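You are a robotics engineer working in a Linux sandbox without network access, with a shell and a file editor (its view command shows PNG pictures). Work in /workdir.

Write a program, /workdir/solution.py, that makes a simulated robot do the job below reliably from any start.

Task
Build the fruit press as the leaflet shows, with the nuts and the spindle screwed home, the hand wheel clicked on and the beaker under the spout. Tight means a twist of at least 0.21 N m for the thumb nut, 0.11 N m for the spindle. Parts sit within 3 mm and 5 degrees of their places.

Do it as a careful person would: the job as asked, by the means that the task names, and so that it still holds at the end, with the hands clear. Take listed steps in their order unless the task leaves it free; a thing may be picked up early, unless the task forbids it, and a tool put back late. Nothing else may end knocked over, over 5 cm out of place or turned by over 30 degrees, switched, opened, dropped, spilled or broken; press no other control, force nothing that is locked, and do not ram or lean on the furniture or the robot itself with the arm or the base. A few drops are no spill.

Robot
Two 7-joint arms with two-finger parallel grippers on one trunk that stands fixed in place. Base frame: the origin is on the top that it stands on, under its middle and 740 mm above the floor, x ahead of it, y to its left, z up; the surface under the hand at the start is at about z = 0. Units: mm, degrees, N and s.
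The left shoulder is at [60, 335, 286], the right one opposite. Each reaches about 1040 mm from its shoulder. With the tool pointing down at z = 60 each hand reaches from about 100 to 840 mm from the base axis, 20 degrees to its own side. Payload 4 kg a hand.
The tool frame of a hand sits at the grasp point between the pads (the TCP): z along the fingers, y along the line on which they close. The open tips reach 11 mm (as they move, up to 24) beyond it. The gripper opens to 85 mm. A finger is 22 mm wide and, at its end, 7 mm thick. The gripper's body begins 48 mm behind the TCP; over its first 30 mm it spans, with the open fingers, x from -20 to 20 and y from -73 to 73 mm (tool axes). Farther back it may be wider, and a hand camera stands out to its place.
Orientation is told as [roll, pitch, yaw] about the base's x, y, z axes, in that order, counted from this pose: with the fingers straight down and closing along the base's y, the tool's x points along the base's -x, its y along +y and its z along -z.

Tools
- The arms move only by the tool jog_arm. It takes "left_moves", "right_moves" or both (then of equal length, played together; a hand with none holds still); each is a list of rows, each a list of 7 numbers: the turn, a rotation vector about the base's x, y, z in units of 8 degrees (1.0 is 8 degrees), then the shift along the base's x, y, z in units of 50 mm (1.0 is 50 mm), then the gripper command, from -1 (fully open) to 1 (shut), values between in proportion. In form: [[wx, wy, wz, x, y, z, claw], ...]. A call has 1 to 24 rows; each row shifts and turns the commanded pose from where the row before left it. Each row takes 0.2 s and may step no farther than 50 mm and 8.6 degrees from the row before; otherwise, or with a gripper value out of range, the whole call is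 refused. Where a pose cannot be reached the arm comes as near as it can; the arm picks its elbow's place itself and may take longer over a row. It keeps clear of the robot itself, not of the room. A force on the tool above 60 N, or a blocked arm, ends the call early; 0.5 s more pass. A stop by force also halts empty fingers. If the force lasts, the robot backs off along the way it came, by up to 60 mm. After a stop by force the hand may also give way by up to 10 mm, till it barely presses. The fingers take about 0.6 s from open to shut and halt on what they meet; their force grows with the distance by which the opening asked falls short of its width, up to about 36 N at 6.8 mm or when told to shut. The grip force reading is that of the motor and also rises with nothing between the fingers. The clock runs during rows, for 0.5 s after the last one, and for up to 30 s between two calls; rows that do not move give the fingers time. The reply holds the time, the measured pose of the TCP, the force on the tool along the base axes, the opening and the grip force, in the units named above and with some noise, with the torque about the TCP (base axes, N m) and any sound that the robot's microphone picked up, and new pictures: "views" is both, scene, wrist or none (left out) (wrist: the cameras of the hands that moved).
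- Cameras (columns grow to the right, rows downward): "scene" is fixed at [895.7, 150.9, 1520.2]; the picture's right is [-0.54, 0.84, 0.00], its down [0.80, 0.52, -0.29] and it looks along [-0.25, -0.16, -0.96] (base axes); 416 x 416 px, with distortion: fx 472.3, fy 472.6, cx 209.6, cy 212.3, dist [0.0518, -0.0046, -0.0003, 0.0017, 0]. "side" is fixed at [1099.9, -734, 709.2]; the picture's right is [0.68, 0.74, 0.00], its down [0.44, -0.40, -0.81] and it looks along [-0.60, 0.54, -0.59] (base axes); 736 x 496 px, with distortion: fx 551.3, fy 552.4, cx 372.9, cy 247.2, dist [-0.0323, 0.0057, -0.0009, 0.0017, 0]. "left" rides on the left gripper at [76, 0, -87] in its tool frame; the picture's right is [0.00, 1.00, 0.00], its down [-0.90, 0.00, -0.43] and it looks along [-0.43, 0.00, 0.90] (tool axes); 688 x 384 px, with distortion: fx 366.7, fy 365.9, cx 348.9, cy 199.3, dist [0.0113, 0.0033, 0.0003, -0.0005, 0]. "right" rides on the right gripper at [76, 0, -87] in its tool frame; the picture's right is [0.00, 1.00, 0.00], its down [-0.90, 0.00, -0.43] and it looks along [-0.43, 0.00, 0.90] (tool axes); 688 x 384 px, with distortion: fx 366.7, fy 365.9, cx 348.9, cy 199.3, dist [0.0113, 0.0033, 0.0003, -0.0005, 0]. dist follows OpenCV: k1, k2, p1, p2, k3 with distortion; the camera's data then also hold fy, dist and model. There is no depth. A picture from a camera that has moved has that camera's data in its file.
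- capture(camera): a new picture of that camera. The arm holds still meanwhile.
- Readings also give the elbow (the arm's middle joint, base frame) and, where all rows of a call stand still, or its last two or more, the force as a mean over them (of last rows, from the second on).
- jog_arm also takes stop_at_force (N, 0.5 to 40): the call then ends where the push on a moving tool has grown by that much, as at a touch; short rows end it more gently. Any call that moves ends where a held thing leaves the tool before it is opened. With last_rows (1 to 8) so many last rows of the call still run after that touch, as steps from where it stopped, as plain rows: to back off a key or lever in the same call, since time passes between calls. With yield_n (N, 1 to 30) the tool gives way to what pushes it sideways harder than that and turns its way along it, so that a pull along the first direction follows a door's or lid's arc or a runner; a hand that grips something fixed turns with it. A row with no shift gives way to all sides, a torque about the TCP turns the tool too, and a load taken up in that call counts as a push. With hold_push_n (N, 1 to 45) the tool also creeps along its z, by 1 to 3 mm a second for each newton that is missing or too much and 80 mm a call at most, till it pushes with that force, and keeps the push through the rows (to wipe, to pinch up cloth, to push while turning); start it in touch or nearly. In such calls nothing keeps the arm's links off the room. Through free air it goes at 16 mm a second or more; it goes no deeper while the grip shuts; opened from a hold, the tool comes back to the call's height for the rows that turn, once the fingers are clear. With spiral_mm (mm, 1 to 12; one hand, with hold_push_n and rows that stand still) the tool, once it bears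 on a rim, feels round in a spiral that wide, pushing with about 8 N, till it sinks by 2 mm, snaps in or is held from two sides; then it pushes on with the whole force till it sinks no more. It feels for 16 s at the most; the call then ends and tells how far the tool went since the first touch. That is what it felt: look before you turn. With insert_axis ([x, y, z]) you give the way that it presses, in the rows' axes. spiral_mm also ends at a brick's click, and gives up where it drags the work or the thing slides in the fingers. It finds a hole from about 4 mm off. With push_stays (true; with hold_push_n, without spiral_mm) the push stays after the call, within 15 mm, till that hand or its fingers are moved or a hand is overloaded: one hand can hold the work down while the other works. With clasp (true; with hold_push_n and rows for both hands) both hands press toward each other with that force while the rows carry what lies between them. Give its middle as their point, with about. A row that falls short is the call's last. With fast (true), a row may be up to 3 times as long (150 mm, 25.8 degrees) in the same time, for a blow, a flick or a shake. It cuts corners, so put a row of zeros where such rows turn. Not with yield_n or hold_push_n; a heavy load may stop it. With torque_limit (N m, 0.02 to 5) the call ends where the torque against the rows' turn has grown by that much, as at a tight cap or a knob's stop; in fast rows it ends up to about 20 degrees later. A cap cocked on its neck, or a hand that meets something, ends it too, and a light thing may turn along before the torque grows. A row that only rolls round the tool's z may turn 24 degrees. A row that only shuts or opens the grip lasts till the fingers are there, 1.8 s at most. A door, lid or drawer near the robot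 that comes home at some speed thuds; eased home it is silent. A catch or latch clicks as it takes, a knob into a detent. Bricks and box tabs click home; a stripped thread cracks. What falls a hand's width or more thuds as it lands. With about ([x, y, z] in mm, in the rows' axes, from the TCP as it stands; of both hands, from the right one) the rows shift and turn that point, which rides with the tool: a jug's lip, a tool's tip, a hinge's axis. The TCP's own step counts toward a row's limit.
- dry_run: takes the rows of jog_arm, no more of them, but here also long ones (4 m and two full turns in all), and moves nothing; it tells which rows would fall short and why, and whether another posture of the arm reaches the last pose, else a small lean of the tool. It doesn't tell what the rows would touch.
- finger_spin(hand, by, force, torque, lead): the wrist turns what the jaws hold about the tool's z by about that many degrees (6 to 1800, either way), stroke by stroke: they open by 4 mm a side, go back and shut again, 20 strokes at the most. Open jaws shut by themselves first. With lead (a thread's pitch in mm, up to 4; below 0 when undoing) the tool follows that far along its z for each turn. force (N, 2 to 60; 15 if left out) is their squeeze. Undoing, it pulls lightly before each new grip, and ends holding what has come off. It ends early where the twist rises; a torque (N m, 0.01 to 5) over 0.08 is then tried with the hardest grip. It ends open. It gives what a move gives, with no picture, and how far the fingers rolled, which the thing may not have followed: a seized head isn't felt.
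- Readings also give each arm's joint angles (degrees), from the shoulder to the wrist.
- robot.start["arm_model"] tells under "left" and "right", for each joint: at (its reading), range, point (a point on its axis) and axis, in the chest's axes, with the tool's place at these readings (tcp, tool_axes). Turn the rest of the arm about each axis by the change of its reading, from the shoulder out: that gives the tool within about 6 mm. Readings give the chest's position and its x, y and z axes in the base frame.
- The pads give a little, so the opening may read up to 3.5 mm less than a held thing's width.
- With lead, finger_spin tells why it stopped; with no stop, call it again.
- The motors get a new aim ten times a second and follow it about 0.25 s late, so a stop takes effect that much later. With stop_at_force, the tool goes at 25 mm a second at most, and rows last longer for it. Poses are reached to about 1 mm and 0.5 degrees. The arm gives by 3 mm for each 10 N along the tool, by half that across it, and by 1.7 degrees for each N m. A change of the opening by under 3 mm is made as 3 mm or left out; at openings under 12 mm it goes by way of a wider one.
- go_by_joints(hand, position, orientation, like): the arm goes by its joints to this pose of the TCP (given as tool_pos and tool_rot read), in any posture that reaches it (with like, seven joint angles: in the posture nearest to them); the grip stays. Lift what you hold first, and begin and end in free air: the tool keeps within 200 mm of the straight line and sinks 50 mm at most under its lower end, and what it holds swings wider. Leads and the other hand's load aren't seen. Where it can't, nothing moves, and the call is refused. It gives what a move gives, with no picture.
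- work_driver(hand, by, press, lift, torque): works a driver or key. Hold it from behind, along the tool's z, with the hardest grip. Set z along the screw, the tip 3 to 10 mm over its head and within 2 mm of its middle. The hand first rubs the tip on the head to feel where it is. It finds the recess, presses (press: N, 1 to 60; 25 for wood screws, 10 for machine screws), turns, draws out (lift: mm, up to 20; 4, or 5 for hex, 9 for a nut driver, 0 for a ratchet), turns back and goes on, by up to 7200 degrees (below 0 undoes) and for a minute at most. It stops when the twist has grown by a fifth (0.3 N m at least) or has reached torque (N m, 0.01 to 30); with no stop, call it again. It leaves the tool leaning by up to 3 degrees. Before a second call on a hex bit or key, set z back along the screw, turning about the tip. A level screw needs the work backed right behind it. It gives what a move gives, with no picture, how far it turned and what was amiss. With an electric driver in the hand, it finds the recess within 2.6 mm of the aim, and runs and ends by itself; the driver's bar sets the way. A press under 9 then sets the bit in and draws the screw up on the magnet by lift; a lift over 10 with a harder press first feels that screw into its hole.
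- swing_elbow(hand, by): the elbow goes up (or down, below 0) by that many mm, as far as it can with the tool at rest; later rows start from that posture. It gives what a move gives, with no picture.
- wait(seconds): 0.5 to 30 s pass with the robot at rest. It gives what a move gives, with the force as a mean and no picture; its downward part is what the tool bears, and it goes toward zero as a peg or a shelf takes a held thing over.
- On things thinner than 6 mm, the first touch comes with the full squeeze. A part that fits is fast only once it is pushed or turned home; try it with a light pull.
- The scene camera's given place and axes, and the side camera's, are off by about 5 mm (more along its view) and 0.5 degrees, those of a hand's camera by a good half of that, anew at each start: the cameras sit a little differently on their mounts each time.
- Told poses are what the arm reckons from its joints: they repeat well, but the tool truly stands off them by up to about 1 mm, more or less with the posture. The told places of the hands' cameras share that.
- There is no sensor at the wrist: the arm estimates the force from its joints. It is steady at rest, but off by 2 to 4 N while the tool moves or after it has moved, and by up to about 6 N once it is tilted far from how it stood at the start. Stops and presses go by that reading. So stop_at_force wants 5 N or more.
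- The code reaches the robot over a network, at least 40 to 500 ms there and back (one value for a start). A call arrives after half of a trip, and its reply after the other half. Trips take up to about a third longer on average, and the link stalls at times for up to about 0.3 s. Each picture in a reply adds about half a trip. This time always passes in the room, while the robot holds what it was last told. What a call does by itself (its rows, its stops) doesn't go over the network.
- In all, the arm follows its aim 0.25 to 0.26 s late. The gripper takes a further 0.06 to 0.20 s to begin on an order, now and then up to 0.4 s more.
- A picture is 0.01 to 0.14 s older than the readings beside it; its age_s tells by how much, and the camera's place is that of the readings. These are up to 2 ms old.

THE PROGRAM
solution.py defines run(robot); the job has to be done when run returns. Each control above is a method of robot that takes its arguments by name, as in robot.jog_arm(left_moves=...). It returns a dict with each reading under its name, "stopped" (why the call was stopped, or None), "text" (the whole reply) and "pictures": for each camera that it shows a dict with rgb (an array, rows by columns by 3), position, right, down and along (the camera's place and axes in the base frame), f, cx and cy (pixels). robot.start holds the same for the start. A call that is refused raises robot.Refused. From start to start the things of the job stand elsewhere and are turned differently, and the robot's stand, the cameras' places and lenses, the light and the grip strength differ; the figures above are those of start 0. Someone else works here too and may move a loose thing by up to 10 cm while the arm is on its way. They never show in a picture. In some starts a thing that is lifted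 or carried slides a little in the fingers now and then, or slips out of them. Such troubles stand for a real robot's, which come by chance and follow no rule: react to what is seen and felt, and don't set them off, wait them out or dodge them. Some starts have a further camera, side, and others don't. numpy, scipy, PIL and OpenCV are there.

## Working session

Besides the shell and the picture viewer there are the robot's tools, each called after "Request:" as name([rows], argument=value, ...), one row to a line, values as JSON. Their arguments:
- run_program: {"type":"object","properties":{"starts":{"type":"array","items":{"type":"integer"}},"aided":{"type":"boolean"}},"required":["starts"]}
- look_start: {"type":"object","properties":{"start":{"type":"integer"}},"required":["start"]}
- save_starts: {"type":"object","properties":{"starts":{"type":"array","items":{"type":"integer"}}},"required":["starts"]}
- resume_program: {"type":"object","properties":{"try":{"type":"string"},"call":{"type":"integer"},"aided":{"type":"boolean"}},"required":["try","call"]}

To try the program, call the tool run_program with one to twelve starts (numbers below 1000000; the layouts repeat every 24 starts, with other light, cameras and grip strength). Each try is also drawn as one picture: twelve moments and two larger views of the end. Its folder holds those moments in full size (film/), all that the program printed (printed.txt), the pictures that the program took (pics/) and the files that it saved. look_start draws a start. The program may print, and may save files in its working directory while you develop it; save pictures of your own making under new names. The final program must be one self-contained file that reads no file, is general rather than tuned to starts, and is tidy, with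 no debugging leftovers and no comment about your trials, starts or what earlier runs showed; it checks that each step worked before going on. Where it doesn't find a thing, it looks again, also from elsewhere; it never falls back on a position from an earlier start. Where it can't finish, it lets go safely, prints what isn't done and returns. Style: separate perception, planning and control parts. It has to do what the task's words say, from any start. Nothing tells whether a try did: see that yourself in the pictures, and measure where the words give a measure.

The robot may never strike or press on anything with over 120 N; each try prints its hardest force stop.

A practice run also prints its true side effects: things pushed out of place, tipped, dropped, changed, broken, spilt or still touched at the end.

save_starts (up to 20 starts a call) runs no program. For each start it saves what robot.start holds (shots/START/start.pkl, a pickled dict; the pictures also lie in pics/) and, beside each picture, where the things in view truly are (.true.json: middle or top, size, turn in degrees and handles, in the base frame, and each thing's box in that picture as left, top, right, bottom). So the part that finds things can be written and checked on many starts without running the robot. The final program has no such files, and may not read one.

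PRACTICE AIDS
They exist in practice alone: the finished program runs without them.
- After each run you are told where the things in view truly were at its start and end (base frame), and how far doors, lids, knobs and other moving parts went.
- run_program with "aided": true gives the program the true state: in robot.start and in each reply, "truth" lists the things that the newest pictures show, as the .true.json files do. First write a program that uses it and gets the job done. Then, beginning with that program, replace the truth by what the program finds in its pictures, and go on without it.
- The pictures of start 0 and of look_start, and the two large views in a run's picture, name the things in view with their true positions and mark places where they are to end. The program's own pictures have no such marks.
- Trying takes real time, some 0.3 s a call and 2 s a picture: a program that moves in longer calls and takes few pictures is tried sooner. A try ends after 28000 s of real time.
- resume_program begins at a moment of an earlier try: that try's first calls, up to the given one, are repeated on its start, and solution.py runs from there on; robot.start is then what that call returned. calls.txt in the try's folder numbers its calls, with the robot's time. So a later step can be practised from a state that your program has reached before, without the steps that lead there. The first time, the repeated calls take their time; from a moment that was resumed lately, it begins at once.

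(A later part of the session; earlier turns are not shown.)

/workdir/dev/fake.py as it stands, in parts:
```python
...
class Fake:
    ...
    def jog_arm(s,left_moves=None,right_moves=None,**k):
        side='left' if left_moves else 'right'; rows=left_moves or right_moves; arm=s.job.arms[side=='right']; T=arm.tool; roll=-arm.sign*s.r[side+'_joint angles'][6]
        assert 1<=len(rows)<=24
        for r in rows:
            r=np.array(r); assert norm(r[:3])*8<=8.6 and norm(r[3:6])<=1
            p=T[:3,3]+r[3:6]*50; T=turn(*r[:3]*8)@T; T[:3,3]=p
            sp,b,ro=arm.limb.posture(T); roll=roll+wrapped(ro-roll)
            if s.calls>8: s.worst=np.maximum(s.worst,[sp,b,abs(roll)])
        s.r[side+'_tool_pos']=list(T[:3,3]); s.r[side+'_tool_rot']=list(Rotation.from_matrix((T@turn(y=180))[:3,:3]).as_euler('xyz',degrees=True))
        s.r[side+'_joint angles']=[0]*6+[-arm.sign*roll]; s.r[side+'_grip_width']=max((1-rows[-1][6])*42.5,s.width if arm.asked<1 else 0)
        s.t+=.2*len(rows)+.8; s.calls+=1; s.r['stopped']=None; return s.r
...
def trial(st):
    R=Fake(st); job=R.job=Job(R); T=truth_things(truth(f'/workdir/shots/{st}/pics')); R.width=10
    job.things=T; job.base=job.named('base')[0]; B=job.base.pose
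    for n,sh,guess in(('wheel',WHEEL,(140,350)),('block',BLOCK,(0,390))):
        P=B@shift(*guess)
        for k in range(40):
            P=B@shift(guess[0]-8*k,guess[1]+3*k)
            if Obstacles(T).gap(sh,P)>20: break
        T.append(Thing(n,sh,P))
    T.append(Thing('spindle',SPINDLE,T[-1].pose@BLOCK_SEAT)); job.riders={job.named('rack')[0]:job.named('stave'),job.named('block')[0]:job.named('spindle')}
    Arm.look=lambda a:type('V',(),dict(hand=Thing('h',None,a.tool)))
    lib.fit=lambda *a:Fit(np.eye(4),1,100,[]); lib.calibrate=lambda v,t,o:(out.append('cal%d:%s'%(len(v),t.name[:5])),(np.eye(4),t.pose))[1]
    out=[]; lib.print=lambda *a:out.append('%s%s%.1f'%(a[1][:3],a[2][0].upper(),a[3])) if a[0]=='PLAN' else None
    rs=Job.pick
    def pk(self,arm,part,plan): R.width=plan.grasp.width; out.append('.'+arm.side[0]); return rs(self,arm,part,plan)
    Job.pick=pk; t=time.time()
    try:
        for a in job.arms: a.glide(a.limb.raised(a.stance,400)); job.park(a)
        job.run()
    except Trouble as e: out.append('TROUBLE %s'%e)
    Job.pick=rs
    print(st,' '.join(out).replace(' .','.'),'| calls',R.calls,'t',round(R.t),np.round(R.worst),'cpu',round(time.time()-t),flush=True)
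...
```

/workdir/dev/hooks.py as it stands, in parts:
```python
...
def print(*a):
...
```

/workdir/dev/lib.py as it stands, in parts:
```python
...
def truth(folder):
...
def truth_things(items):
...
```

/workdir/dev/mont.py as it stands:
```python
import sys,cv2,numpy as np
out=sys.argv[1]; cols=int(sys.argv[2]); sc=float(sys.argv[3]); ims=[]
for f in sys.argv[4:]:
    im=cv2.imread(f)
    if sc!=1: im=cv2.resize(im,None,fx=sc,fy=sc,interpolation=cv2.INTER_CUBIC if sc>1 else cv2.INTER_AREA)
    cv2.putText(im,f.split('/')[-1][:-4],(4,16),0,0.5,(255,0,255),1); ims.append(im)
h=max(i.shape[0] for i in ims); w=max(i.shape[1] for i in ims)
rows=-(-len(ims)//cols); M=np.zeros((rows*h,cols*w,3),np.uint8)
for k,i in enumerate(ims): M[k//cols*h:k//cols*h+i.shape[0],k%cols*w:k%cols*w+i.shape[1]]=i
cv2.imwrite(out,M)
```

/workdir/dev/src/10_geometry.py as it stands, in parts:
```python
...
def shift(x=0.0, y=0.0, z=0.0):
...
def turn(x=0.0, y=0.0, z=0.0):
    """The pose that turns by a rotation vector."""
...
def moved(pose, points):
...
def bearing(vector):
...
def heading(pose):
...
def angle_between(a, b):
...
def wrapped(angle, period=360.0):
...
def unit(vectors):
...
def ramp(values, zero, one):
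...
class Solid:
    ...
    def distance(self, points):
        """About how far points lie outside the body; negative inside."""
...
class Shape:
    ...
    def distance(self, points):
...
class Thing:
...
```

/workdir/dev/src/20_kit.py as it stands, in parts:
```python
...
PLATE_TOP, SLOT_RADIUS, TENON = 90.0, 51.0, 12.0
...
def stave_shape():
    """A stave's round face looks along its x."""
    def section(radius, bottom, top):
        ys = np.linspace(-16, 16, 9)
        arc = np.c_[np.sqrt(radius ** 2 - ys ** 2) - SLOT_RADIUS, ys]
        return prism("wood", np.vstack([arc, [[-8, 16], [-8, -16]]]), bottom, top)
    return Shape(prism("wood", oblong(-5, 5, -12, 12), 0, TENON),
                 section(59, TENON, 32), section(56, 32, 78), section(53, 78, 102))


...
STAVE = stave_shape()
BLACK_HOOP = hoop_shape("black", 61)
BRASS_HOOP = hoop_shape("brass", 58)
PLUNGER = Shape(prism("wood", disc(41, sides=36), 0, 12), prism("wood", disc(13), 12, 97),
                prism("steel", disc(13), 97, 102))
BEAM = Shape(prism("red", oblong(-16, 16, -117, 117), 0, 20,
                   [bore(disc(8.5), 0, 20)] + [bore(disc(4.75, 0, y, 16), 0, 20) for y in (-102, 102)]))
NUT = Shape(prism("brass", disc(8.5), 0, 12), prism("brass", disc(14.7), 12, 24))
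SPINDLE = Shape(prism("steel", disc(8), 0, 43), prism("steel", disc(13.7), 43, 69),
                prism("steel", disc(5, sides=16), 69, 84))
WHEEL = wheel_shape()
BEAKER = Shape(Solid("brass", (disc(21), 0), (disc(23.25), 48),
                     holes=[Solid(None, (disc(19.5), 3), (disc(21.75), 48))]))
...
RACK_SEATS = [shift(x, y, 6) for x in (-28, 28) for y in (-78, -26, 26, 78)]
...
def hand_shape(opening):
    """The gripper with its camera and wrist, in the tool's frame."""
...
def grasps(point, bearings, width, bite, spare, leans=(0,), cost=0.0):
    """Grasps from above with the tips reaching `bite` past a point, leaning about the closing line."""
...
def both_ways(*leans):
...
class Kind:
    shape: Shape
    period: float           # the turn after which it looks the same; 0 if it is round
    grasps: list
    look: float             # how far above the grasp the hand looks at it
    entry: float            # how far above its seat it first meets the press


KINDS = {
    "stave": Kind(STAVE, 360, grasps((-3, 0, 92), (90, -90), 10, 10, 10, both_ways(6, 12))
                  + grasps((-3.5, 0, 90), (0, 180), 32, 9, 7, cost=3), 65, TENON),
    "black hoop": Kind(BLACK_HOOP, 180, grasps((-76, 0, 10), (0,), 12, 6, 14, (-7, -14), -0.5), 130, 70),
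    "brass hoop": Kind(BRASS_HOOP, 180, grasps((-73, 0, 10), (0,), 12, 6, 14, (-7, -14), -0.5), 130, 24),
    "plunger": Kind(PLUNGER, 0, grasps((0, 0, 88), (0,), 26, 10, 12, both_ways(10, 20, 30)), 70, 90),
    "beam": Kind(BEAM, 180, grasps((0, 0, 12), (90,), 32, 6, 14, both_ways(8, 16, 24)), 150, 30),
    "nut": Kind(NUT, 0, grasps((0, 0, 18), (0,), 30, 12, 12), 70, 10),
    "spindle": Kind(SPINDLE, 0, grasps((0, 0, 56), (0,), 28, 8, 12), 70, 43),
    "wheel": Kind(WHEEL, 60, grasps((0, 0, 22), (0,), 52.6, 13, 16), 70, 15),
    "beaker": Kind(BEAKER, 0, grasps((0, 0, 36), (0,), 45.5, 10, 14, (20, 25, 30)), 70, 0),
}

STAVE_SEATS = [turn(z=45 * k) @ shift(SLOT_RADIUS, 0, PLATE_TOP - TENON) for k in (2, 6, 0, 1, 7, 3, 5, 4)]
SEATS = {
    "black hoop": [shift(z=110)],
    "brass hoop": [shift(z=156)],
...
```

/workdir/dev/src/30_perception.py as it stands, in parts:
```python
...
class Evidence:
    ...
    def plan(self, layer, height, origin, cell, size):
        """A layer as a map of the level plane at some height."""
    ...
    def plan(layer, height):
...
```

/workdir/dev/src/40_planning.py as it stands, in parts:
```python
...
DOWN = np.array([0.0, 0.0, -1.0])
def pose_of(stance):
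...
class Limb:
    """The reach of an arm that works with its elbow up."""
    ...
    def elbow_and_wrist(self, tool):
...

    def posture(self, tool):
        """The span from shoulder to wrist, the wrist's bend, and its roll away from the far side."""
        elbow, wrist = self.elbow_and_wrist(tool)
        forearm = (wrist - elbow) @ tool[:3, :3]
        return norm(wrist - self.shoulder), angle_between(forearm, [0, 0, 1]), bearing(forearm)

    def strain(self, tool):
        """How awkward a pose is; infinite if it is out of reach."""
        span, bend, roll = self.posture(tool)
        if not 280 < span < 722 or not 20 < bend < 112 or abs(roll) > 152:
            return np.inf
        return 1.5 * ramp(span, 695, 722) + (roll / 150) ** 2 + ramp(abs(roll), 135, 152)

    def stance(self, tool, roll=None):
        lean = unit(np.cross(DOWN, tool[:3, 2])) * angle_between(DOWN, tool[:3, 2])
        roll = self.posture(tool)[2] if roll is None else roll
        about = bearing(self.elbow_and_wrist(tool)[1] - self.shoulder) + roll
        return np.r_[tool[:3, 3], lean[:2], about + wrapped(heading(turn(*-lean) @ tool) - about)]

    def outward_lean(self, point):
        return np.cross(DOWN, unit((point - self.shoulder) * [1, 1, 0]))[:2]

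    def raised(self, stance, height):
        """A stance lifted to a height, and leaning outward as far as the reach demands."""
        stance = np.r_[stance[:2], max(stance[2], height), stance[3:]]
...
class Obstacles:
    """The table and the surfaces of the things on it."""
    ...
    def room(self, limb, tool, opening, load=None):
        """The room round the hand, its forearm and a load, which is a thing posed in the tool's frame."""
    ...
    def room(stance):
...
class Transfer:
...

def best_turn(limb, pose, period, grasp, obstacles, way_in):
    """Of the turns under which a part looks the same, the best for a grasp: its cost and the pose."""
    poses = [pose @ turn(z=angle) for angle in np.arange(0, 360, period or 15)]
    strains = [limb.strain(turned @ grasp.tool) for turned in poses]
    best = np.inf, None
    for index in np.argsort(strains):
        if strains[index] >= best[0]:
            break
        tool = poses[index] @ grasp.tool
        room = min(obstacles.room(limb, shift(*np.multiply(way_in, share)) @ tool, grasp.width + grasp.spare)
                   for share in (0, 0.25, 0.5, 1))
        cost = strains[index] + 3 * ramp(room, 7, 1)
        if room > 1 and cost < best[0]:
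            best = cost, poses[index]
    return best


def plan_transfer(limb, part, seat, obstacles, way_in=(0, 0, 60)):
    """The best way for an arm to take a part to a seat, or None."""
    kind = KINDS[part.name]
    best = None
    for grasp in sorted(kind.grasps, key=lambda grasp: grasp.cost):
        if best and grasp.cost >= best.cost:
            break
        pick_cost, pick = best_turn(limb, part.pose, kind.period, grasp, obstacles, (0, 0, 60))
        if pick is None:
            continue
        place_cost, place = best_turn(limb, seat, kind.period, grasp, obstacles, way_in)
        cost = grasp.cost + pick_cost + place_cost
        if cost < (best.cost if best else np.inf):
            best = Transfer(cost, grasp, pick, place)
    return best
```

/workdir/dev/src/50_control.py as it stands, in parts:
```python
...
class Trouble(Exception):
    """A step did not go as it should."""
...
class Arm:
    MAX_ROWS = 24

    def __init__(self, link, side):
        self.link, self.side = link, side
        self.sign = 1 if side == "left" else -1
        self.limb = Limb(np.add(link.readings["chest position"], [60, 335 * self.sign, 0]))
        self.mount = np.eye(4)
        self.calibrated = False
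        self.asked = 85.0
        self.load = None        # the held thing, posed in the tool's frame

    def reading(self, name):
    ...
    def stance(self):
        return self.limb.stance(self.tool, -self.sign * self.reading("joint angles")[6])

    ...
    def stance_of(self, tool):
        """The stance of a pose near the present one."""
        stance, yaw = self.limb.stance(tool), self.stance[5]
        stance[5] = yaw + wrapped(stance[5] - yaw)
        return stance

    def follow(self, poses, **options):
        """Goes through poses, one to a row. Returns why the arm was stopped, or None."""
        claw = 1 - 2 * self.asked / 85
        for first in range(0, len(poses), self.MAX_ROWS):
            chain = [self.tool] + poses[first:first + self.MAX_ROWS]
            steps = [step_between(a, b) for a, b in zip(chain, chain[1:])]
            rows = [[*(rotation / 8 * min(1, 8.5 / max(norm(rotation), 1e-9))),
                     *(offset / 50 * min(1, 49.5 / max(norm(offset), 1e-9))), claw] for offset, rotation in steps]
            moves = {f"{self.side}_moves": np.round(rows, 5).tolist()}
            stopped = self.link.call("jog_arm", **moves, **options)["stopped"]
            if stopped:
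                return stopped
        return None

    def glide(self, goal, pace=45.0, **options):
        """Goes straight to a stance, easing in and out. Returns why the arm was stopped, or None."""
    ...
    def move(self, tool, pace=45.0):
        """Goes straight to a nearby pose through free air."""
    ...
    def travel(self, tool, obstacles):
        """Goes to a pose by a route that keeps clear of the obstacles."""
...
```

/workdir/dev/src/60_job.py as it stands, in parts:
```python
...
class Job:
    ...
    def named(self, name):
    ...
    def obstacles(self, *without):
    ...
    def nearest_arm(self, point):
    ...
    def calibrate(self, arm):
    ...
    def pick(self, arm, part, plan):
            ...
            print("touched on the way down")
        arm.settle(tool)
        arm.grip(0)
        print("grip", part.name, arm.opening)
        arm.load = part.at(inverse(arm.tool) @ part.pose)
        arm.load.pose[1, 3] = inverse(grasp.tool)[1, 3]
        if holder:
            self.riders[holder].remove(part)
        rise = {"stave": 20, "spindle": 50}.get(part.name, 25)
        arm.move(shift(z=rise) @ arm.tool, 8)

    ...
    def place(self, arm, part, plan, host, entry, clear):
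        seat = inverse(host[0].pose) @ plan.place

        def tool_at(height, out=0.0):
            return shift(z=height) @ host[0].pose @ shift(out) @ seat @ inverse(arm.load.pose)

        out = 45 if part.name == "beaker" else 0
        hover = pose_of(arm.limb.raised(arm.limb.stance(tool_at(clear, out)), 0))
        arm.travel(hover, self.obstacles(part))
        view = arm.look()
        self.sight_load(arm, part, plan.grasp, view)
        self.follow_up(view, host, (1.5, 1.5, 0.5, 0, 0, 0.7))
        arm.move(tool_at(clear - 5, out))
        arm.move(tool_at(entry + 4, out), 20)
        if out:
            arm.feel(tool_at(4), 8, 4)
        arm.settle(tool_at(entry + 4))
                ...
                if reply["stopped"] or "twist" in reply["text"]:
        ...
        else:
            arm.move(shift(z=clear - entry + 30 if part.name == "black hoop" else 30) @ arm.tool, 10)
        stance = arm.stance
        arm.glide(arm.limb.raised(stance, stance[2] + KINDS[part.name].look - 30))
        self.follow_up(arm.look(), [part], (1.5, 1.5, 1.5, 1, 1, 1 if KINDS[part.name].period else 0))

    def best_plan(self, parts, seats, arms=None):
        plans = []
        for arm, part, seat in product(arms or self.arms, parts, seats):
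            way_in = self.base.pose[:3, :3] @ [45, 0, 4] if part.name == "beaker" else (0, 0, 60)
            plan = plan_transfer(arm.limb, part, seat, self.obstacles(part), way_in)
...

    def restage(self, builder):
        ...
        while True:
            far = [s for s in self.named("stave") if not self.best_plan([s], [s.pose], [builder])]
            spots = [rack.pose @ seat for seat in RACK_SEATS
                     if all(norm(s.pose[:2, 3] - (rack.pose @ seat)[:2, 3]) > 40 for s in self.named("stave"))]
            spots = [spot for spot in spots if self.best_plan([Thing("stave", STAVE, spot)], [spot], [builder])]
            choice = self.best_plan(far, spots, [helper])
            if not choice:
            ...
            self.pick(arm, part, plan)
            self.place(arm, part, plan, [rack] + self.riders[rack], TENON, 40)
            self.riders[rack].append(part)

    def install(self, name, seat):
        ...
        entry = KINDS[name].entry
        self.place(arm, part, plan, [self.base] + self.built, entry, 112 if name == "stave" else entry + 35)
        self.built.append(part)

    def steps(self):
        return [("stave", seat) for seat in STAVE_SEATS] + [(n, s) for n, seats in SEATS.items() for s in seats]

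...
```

```bash
cd /workdir/dev && cat > t8.py <<'E'
from lib import *
T=truth_things(truth('/workdir/shots/21/pics')); base=[t for t in T if t.name=='base'][0]; hoop=[t for t in T if t.name=='black hoop'][0]
T=[t for t in T if t.name!='stave']+[Thing('stave',STAVE,base.pose@s) for s in STAVE_SEATS]
ob=Obstacles([t for t in T if t is not hoop]); limb=Limb([60,335,286])
for g in KINDS['black hoop'].grasps:
    for P in (hoop.pose,base.pose@shift(z=110)):
        tool=P@g.tool; h=hand_shape(26); loc=moved(inverse(tool),ob.points)
        print(limb.posture(tool),[round(ob.room(limb,shift(z=z)@tool,26),1) for z in(0,15,30,60)],[round(s.distance(loc).min()) for s in h.solids], moved(tool,h.corners)[:,2].min())
E
python3 t8.py; python3 mont.py ../tmp/m1.png 3 0.8 $(ls ../runs/004_start21/pics/0{19,21,24,26,28,31,33,35,38}_left.png)
```

```text
(np.float64(317.95319186606366), np.float64(9.084875889427849), np.float64(-34.41159728794301)) [np.float64(11.1), 25.0, 25.0, 25.0] [87, 107, 113, 90, 125, 88, 141, 144, 140, 97, 74, 47] 3.690799269247414
(np.float64(380.44219477143605), np.float64(34.71776791769689), np.float64(31.828431398080397)) [np.float64(7.0), np.float64(8.0), np.float64(8.1), np.float64(10.7)] [10, 61, 49, 54, 119, 40, 7, 8, 27, 7, 8, 27] 113.6907992692474
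(np.float64(280.5381037270149), np.float64(6.847190144933921), np.float64(-151.33906969177173)) [np.float64(7.4), 25.0, 25.0, 25.0] [88, 110, 114, 90, 132, 89, 141, 145, 140, 102, 78, 44] 2.4816057466112333
(np.float64(346.22076065656466), np.float64(25.79890843353849), np.float64(44.855651089393554)) [np.float64(7.3), np.float64(7.3), np.float64(7.4), np.float64(9.7)] [17, 66, 55, 65, 130, 45, 7, 12, 32, 7, 12, 32] 112.48160574661122
```

View /workdir/tmp/m1.png

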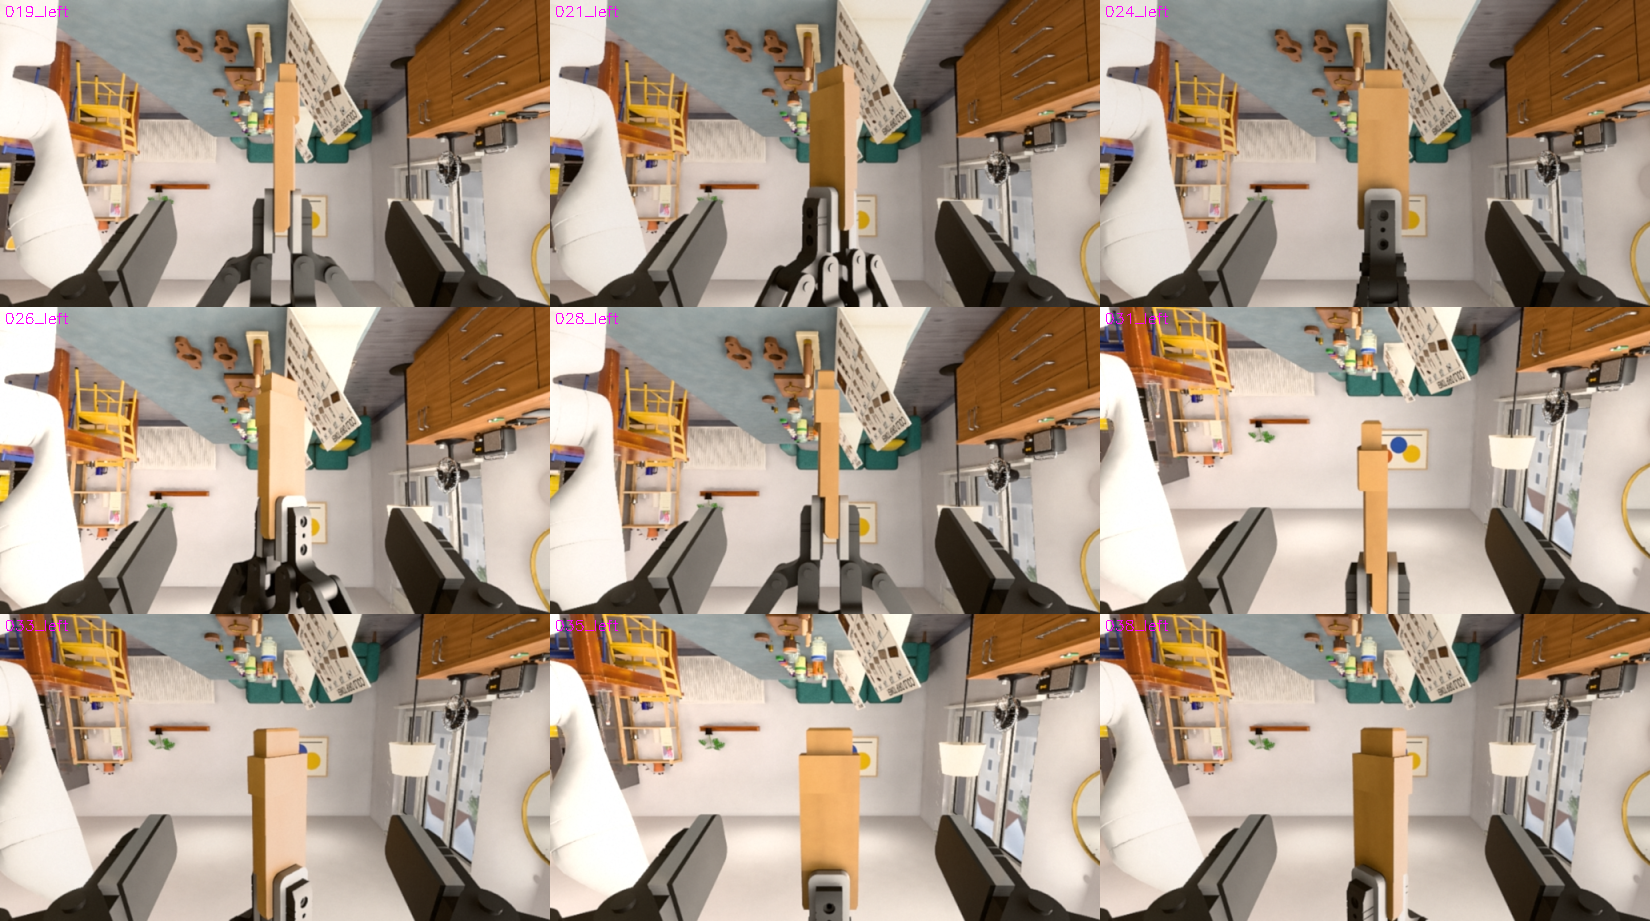

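```bash
cd /workdir/dev && python3 - <<'E'
s=open('src/40_planning.py').read()
a=s.index('    def posture'); b=s.index('    def outward_lean')
s=s[:a]+'''    def posture(self, tool):
        """The span from shoulder to wrist, the wrist's bend, and its roll away from the far side."""
        elbow, wrist = self.elbow_and_wrist(tool)
        forearm = (wrist - elbow) @ tool[:3, :3]
        bend = angle_between(forearm, [0, 0, 1])
        level_roll = self.stance(tool)[5] - bearing(wrist - self.shoulder)
        roll = level_roll + wrapped(bearing(forearm) - level_roll) * ramp(bend, 15, 40)
        return norm(wrist - self.shoulder), bend, max(abs(roll), abs(level_roll))

    def strain(self, tool):
        """How awkward a pose is; infinite if it is out of reach."""
        span, bend, roll = self.posture(tool)
        if not 265 < span < 722 or bend > 112 or roll > 152:
            return np.inf
        return 1.5 * ramp(span, 695, 722) + ramp(bend, 25, 0) + (roll / 150) ** 2 + ramp(roll, 135, 152)

    def stance(self, tool, near=None):
        """The stance of a pose, with the yaw that lies nearest to a given one or to the far side."""
        lean = unit(np.cross(DOWN, tool[:3, 2])) * angle_between(DOWN, tool[:3, 2])
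        if near is None:
            near = bearing(moved(tool, [0, 0, -self.WRIST]) - self.shoulder)
        return np.r_[tool[:3, 3], lean[:2], near + wrapped(heading(turn(*-lean) @ tool) - near)]

'''+s[b:]
a=s.index('def best_turn')
s=s[:a]+'''def best_turn(limb, pose, period, grasp, obstacles, way_in):
    """Of the turns under which a part looks the same, the best for a grasp: its cost and the pose."""
    poses = [pose @ turn(z=angle) for angle in np.arange(0, 360, period or 15)]
    strains = [max(limb.strain(turned @ grasp.tool), limb.strain(shift(*way_in) @ turned @ grasp.tool))
               for turned in poses]
    best = np.inf, None
    for index in np.argsort(strains):
        if strains[index] >= best[0]:
            break
        tool = poses[index] @ grasp.tool
        room = min(obstacles.room(limb, shift(*np.multiply(way_in, share)) @ tool, grasp.width + grasp.spare)
                   for share in (0, 0.15, 0.3, 0.6, 1))
        cost = strains[index] + 3 * ramp(room, 7, 1)
        if room > 1 and cost < best[0]:
            best = cost, poses[index]
    return best


def plan_transfer(limb, part, seat, obstacles, way_in):
    """The best way for an arm to take a part to a seat, or None."""
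    kind = KINDS[part.name]
    best = None
    for grasp in sorted(kind.grasps, key=lambda grasp: grasp.cost):
        if best and grasp.cost >= best.cost:
            break
        pick_cost, pick = best_turn(limb, part.pose, kind.period, grasp, obstacles, (0, 0, kind.lift))
        if pick is None:
            continue
        place_cost, place = best_turn(limb, seat, kind.period, grasp, obstacles, way_in)
        cost = grasp.cost + pick_cost + place_cost
        if cost < (best.cost if best else np.inf):
            best = Transfer(cost, grasp, pick, place)
    return best
'''
open('src/40_planning.py','w').write(s)
s=open('src/50_control.py').read()
s=s.replace('''        self.load = None  ''','''        self.yaw = bearing(self.tool[:3, 3] - self.limb.shoulder) - self.sign * self.reading("joint angles")[6]
        self.load = None  ''')
s=s.replace('''        return self.limb.stance(self.tool, -self.sign * self.reading("joint angles")[6])''','''        return self.stance_of(self.tool)''')
s=s.replace('''        stance, yaw = self.limb.stance(tool), self.stance[5]
        stance[5] = yaw + wrapped(stance[5] - yaw)
        return stance''','''        return self.limb.stance(tool, self.yaw)''')
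s=s.replace('''            if stopped:
                return stopped
        return None''','''            for pose in chain[1:] if not stopped else [self.tool]:
                self.yaw = self.stance_of(pose)[5]
            if stopped:
                return stopped
        return None''')
s=s.replace("MAX_ROWS = 24","MAX_ROWS = 20")
open('src/50_control.py','w').write(s)
s=open('src/20_kit.py').read()
a=s.index('    look: float'); b=s.index('STAVE_SEATS')
s=s[:a]+'''    look: float             # how far above the grasp the hand looks at it
    lift: float             # how far it is lifted straight up from where it waits
    entry: float            # how far above its seat it first meets the press
    hover: float            # and how far above its seat it is checked before it goes down


KINDS = {
    "stave": Kind(STAVE, 360, grasps((-3, 0, 92), (90, -90), 10, 10, 10, both_ways(6, 12))
                  + grasps((-3.5, 0, 90), (0, 180), 32, 9, 7, cost=3), 65, 32, TENON, 112),
    "black hoop": Kind(BLACK_HOOP, 180, grasps((-76, 0, 10), (0,), 12, 6, 14, (-6, -12)), 130, 30, 70, 100),
    "brass hoop": Kind(BRASS_HOOP, 180, grasps((-73, 0, 10), (0,), 12, 6, 14, (-6, -12)), 130, 30, 24, 55),
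    "plunger": Kind(PLUNGER, 0, grasps((0, 0, 88), (0,), 26, 10, 12, both_ways(10, 20, 30)), 70, 32, 90, 115),
    "beam": Kind(BEAM, 180, grasps((0, 0, 12), (90,), 32, 6, 14, both_ways(8, 16, 24)), 150, 30, 30, 65),
    "nut": Kind(NUT, 0, grasps((0, 0, 18), (0,), 30, 12, 12), 70, 30, 10, 45),
    "spindle": Kind(SPINDLE, 0, grasps((0, 0, 56), (0,), 28, 8, 12), 70, 55, 43, 75),
    "wheel": Kind(WHEEL, 60, grasps((0, 0, 22), (0,), 52.6, 13, 16), 70, 30, 15, 60),
    "beaker": Kind(BEAKER, 0, grasps((0, 0, 36), (0,), 45.5, 10, 14, (20, 25, 30)), 70, 30, 0, 25),
}

'''+s[b:]
open('src/20_kit.py','w').write(s)
s=open('src/60_job.py').read()
s=s.replace('''        rise = {"stave": 20, "spindle": 50}.get(part.name, 25)
        arm.move(shift(z=rise) @ arm.tool, 8)''','''        arm.move(shift(z=kind.lift) @ arm.tool, 8)''')
s=s.replace("def best_plan(self, parts, seats, arms=None):","def best_plan(self, parts, seats, arms=None, hover=None):")
s=s.replace("else (0, 0, 60)","else (0, 0, hover or KINDS[part.name].hover)")
s=s.replace("[s.pose], [builder])","[s.pose], [builder], 32)").replace("[spot], [builder])","[spot], [builder], 32)").replace("spots, [helper])","spots, [helper], 32)").replace("TENON, 40)","TENON, 32)")
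s=s.replace('112 if name == "stave" else entry + 35','KINDS[name].hover')
s=s.replace('''            arm.move(shift(z=clear - entry + 30 if part.name == "black hoop" else 30) @ arm.tool, 10)''','''            arm.move(shift(z=clear if "hoop" in part.name else 30) @ arm.tool, 10)''')
s=s.replace('''        stance = arm.stance
        arm.glide(arm.limb.raised(stance, stance[2] + KINDS[part.name].look - 30))''','''        arm.glide(arm.limb.raised(arm.stance, (part.pose @ plan.grasp.tool)[2, 3] + KINDS[part.name].look))''')
s=s.replace('''        hover = pose_of(arm.limb.raised(arm.limb.stance(tool_at(clear, out)), 0))
        arm.travel(hover,''','''        arm.travel(tool_at(clear, out),''')
open('src/60_job.py','w').write(s)
s=open('fake.py').read()
s=s.replace("sp,b,ro=arm.limb.posture(T); roll=roll+wrapped(ro-roll)","sp,b,_=arm.limb.posture(T); roll=roll+wrapped(arm.limb.stance(T)[5]-bearing(moved(T,[0,0,-309.5])-arm.limb.shoulder)-roll)")
open('fake.py','w').write(s)
E
(python3 fake.py 21 1 2 3 4 5 6 7 8 9 10 11 > ../tmp/f1.txt 2>&1 &  python3 fake.py 12 13 14 15 16 17 18 19 20 22 23 > ../tmp/f2.txt 2>&1; wait); cat ../tmp/f1.txt ../tmp/f2.txt
```

```text
21 cal5:base staL3.9.l staL4.8.l staL2.1.l staL2.7.l cal5:brass.r.r.r.r staL0.7.l staL1.1.l staL3.1.l staL3.1.l blaL1.1.l braL0.6.l pluL0.0.l beaL0.4.l nutL0.0.l nutL0.0.l spiL0.5.l wheL0.0.l beaL1.7.l | calls 336 t 661 [717. 106. 133.] cpu 31
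1 cal5:base staL3.6.l staL4.7.l staL1.4.l staL1.9.l staL3.0.l cal5:brass.r staL1.7.l TROUBLE no arm can take the stave to its place | calls 123 t 260 [718.  96. 133.] cpu 12
2 cal5:base cal5:brass TROUBLE no arm can take the stave to its place | calls 25 t 72 [617.  91. 133.] cpu 3
3 cal5:black staL3.9.l staL4.8.l staL2.3.l cal5:brass.r.r.r staL0.6.l staL1.6.l staL2.3.l TROUBLE no arm can take the stave to its place | calls 155 t 314 [718. 100. 133.] cpu 10
4 cal5:base staL3.6.l cal5:brass.r staL3.4.l staL1.4.l staL2.1.l staL2.8.l.r.r staL0.2.l staL1.6.l TROUBLE no arm can take the stave to its place | calls 169 t 347 [721.  97. 133.] cpu 16
5 cal5:base staL3.5.l staL3.9.l staL1.0.l staL1.5.l staL2.9.l cal5:brass.r staL0.8.l TROUBLE no arm can take the stave to its place | calls 124 t 259 [721.  95. 133.] cpu 12
6 cal5:base staL3.6.l staL3.9.l staL1.4.l staL2.6.l staL2.6.l cal5:brass.r.r.r staL0.3.l staL1.0.l staL1.7.l blaL0.9.l braL0.7.l pluL0.0.l beaL2.8.l nutL0.0.l nutL0.0.l spiL0.5.l wheL0.1.l TROUBLE no arm can take the beaker to its place | calls 300 t 596 [718. 105. 133.] cpu 25
7 cal5:base staL3.7.l staL4.5.l staL1.9.l staL2.4.l cal5:brass staR2.7.r TROUBLE no arm can take the stave to its place | calls 93 t 200 [718.  98. 133.] cpu 7
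8 cal5:base staL3.8.l cal5:brass.r staL3.6.l staL1.4.l staL2.0.l staL2.9.l TROUBLE no arm can take the stave to its place | calls 109 t 232 [717.  97. 133.] cpu 11
9 cal5:base staL4.7.l cal5:brass.r staL4.6.l staL1.7.l.r.r staL0.7.l staL2.1.l TROUBLE no arm can take the stave to its place | calls 138 t 287 [718.  96. 133.] cpu 14
10 cal5:base staL3.9.l staL4.3.l staL1.5.l staL1.8.l staL2.9.l cal5:brass.r staL1.5.l TROUBLE no arm can take the stave to its place | calls 122 t 257 [718.  96. 133.] cpu 13
11 cal5:base staL3.8.l cal5:brass.r staL3.7.l staL1.3.l staL1.5.l staL2.8.l TROUBLE no arm can take the stave to its place | calls 110 t 233 [716.  95. 133.] cpu 12
12 cal5:base staL3.7.l staL5.1.l staL2.1.l cal5:brass.r.r.r staL0.4.l staL1.5.l staL2.1.l.r staL0.7.l TROUBLE no arm can take the stave to its place | calls 179 t 362 [718.  95. 133.] cpu 20
13 cal5:base staL3.8.l staL4.7.l staL1.3.l staL1.9.l staL2.8.l cal5:brass.r.r.r staL0.2.l staL1.2.l staL2.2.l blaL0.9.l braL0.6.l pluL0.0.l beaL2.3.l nutL0.0.l nutL0.0.l spiL0.5.l wheL0.0.l beaL2.1.l | calls 316 t 631 [721. 109. 133.] cpu 24
14 cal5:base staL4.5.l cal5:brass.r staL4.2.l staL1.6.l.r.r staL0.7.l staL1.9.l.r.r staL0.8.l staL2.1.l TROUBLE no arm can take the stave to its place | calls 198 t 397 [718.  94. 133.] cpu 14
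15 cal5:base staL3.7.l staL4.2.l staL1.4.l staL1.8.l staL3.0.l cal5:brass.r staL1.4.l TROUBLE no arm can take the stave to its place | calls 122 t 258 [720.  97. 133.] cpu 8
16 cal5:base staL4.0.l staL4.4.l staL1.9.l staL2.9.l cal5:brass.r.r.r staL0.7.l staL1.2.l staL2.1.l TROUBLE no arm can take the stave to its place | calls 175 t 349 [721.  98. 133.] cpu 15
17 cal5:base staL3.7.l cal5:brass.r staL3.6.l staL1.3.l staL1.5.l staL3.3.l staL2.7.l TROUBLE no arm can take the stave to its place | calls 125 t 263 [722.  97. 133.] cpu 12
18 cal5:base staL4.0.l staL3.4.l staL1.3.l staL1.8.l cal5:brass TROUBLE no arm can take the stave to its place | calls 81 t 176 [714.  92. 133.] cpu 7
19 cal5:base staL4.4.l cal5:brass.r staL4.2.l staL1.4.l staL2.5.l.r staL1.8.l TROUBLE no arm can take the stave to its place | calls 121 t 258 [716.  98. 133.] cpu 11
20 cal5:base staL3.8.l staL4.7.l staL2.0.l cal5:brass.r.r staL1.0.l staL2.3.l TROUBLE no arm can take the stave to its place | calls 122 t 253 [715.  96. 133.] cpu 12
22 cal5:base staL4.5.l staL5.1.l staL2.6.l cal5:brass.r.r.r staL0.9.l staL1.9.l staL2.6.l.r staL1.1.l TROUBLE no arm can take the stave to its place | calls 181 t 367 [722.  98. 133.] cpu 21
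23 cal5:base staL4.0.l staL4.8.l staL2.0.l cal5:brass.r.r.r staL0.4.l staL1.4.l staL1.9.l.r staL0.6.l TROUBLE no arm can take the stave to its place | calls 182 t 368 [718.  98. 133.] cpu 21
```

```bash
cd /workdir/dev && python3 - <<'E'
s=open('src/20_kit.py').read()
s=s.replace("both_ways(6, 12))","both_ways(6, 12, 18))").replace("+ grasps((-3.5, 0, 90), (0, 180), 32, 9, 7, cost=3), 65, 32, TENON, 112),","+ grasps((-3.5, 0, 91), (0, 180), 32, 9, 7, both_ways(10, 20, 30, 38), 1), 65, 32, TENON, 112),")
s=s.replace("grasps((0, 0, 36), (0,), 45.5, 10, 14, (20, 25, 30)), 70, 30, 0, 25)","grasps((4, 0, 37), (0,), 45.5, 10, 12, (13, 17, 21, 25)), 70, 30, 0, 25)")
open('src/20_kit.py','w').write(s)
s=open('src/60_job.py').read()
a=s.index('    def best_plan'); b=s.index('    def steps')
s=s[:a]+'''    def best_plan(self, parts, seats, arms=None, hover=None):
        plans = []
        for arm, part, seat in product(arms or self.arms, parts, seats):
            way_in = self.base.pose[:3, :3] @ [24, 0, 4] if part.name == "beaker" else (0, 0, hover or KINDS[part.name].hover)
            plan = plan_transfer(arm.limb, part, seat, self.obstacles(part), way_in)
            if plan:
                plans.append((plan.cost + (0 if arm.calibrated else 2), arm, part, plan))
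        return min(plans, key=lambda entry: entry[0])[1:] if plans else None

    def restage(self, builder, seat):
        rack = self.named("rack")[0]
        spots = [rack.pose @ spot for spot in RACK_SEATS]
        spots = [spot for spot in spots if all(norm(s.pose[:2, 3] - spot[:2, 3]) > 40 for s in self.named("stave"))]
        for spot in sorted(spots, key=lambda spot: norm(spot[:3, 3] - builder.limb.shoulder)):
            choice = (self.best_plan([Thing("stave", STAVE, spot)], [seat], [builder])
                      and self.best_plan(self.named("stave"), [spot], None, 32))
            if choice:
                arm, part, plan = choice
                self.calibrate(arm)
                print("PLAN", "relay", arm.side, round(plan.cost, 2), plan.grasp.width, plan.grasp.cost)
                self.pick(arm, part, plan)
                self.place(arm, part, plan, [rack] + self.riders[rack], TENON, 32)
                self.riders[rack].append(part)
                return

    def choose(self, name, seat, builder):
        for part in sorted(self.named(name), key=lambda part: -norm(part.middle - builder.limb.shoulder)):
            choice = self.best_plan([part], [seat], [builder] if name == "stave" else None)
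            if choice:
                return choice
        return None

    def install(self, name, seat):
        builder = self.nearest_arm(self.base.middle)
        self.calibrate(builder)
        choice = self.choose(name, self.base.pose @ seat, builder)
        if not choice and name == "stave":
            self.restage(builder, self.base.pose @ seat)
            choice = self.choose(name, self.base.pose @ seat, builder)
        if not choice:
            raise Trouble(f"no arm can take the {name} to its place")
        self.calibrate(choice[0])
        arm, part, plan = choice
        print("PLAN", name, arm.side, round(plan.cost, 2), plan.grasp.width, plan.grasp.cost)
        self.pick(arm, part, plan)
        self.place(arm, part, plan, [self.base] + self.built, KINDS[name].entry, KINDS[name].hover)
        self.built.append(part)

'''+s[b:]
s=s.replace("out = 45 if","out = 24 if")
open('src/60_job.py','w').write(s)
s=open('src/20_kit.py').read()
s=s.replace("(2, 6, 0, 1, 7, 3, 5, 4)","(6, 2, 0, 4, 1, 7, 3, 5)")
open('src/20_kit.py','w').write(s)
s=open('fake.py').read()
s=s.replace("'%s%s%.1f'%(a[1][:3],a[2][0].upper(),a[3])","'%s%s%s%d'%(a[1][:2],a[2][0].upper(),'e' if a[4]==32 and a[1]!='beam' else '',round((a[5]-(a[4]==32 and a[1]!='beam'))*15))").replace("out.append('.'+arm.side[0]); ","")
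open('fake.py','w').write(s)
E
(python3 fake.py 21 0 1 2 3 4 5 6 7 8 9 10 > ../tmp/f1.txt 2>&1 &  python3 fake.py 11 12 13 14 15 16 17 18 19 20 22 23 > ../tmp/f2.txt 2>&1; wait); cat ../tmp/f1.txt ../tmp/f2.txt | sed 's/nuL0 nuL0 spL0 whL0/*/; s/cal5:base//'
```

```text
21  stLe30 stLe20 stLe20 stL18 stL12 stL12 stL6 stL0 blL6 brL6 plL0 beL0 * beL17 | calls 273 t 554 [722. 106. 128.] cpu 16
0  stRe10 stRe0 stR0 stR0 stR0 stR0 stR0 stR0 blR6 brR6 plR0 beR0 nuR0 nuR0 spR0 whR0 beR17 | calls 271 t 540 [718. 110. 127.] cpu 16
1  stLe30 stLe20 stL18 stL18 stL12 stL12 stL6 stL0 blL6 brL6 plL0 beL0 * beL17 | calls 273 t 551 [717. 108. 129.] cpu 15
2  stLe30 stLe20 stLe20 stLe20 stL18 stL6 reLe20 stL6 reLe20 stL6 blL6 brL6 plL0 beL8 * beL17 | calls 295 t 589 [721. 108. 149.] cpu 20
3 cal5:black stLe30 stLe20 stLe20 stL18 stL12 stL12 stL0 reLe10 stL0 blL6 brL6 plL0 beL16 * beL17 | calls 288 t 576 [726. 106. 133.] cpu 20
4  stLe38 stLe30 stLe20 stL18 stL12 stL12 stL6 stL0 blL6 brL6 plL0 beL8 * beL17 | calls 275 t 557 [722. 104. 129.] cpu 19
5  stLe20 stLe10 stLe10 stL12 stL6 stL6 stL0 stL0 blL6 brL6 plL0 beL8 * beL17 | calls 268 t 538 [721. 106. 128.] cpu 15
6  stLe20 stLe20 stLe10 stL18 stL12 stL12 stL0 stL0 blL6 brL6 plL0 beL8 * beL17 | calls 271 t 547 [718. 103. 129.] cpu 19
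7  stLe30 stLe20 stLe20 stL18 stL12 stL12 stL6 stL0 blL6 brL6 plL0 beL0 * beL17 | calls 270 t 546 [718. 107. 128.] cpu 16
8  stLe38 stLe30 stLe20 stL18 stL12 stL12 stL6 stL0 blL6 brL6 plL0 beL0 * beL17 | calls 275 t 555 [718. 105. 129.] cpu 19
9  stLe30 stLe30 stLe20 stLe20 stL18 stL12 stL6 reLe20 stL6 blL6 brL6 plL10 beL8 * beL21 | calls 289 t 578 [716. 110. 148.] cpu 19
10  stLe30 stLe20 stL18 stL18 stL12 stL12 stL6 stL0 blL6 brL6 plL0 beL8 * beL17 | calls 269 t 540 [717. 107. 128.] cpu 14
11  stLe38 stLe30 stLe30 stL18 stL12 stL12 stL6 stL0 blL6 brL6 plL0 beL8 * beL17 | calls 274 t 554 [718. 106. 131.] cpu 15
12  stLe30 stLe20 stLe20 stL18 stL18 stL12 stL6 stL0 blL6 brL6 plL10 beL8 * beL17 | calls 271 t 551 [718. 110. 129.] cpu 16
13  stLe38 stLe30 stL18 stL18 stL12 stL6 stL6 stL0 blL6 brL6 plL0 beL8 * beL17 | calls 274 t 550 [717. 107. 130.] cpu 16
14  stLe30 stLe30 stLe20 stLe20 stL18 stL18 stL12 stL6 blL6 brL6 plL0 beL0 * beL17 | calls 276 t 556 [720. 107. 146.] cpu 18
15  stLe30 stLe20 stL18 stL18 stL12 stL12 stL6 stL0 blL6 brL6 plL0 beL0 * beL17 | calls 273 t 553 [721. 109. 129.] cpu 18
16  stLe20 stLe20 stLe20 stL18 stL6 stL6 stL0 reLe10 stL0 blL6 brL6 plL10 beL8 * beL21 | calls 285 t 570 [716. 105. 129.] cpu 19
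17  stLe38 stLe30 stL18 stL18 stL12 stL12 stL0 cal5:brass reRe10 stL0 blL6 brL6 plL0 beL0 * beL17 | calls 296 t 607 [718. 107. 136.] cpu 20
18  stLe20 stLe10 stLe10 stL12 stL6 stL0 stL0 reLe10 stL0 blL6 brL6 plL20 beL8 * beL17 | calls 280 t 560 [716. 109. 128.] cpu 17
19  stLe38 stLe30 stLe30 stL18 stL18 stL12 stL12 stL6 blL6 brL6 plL0 beL8 * beL17 | calls 273 t 551 [722. 108. 129.] cpu 18
20  stLe30 stLe20 stLe20 stLe20 stL18 stL12 stL6 stL0 blL6 brL6 plL10 beL24 * beL17 | calls 272 t 545 [718. 108. 151.] cpu 18
22  stLe30 stLe20 stLe20 stL18 stL12 stL12 stL6 reLe10 stL6 blL6 brL6 plL0 beL16 * beL17 | calls 282 t 566 [720. 104. 129.] cpu 20
23  stLe20 stLe20 stLe20 stL18 stL6 stL6 stL0 reLe10 stL0 blL6 brL6 plL0 beL0 * beL17 | calls 283 t 567 [727. 107. 129.] cpu 19
```

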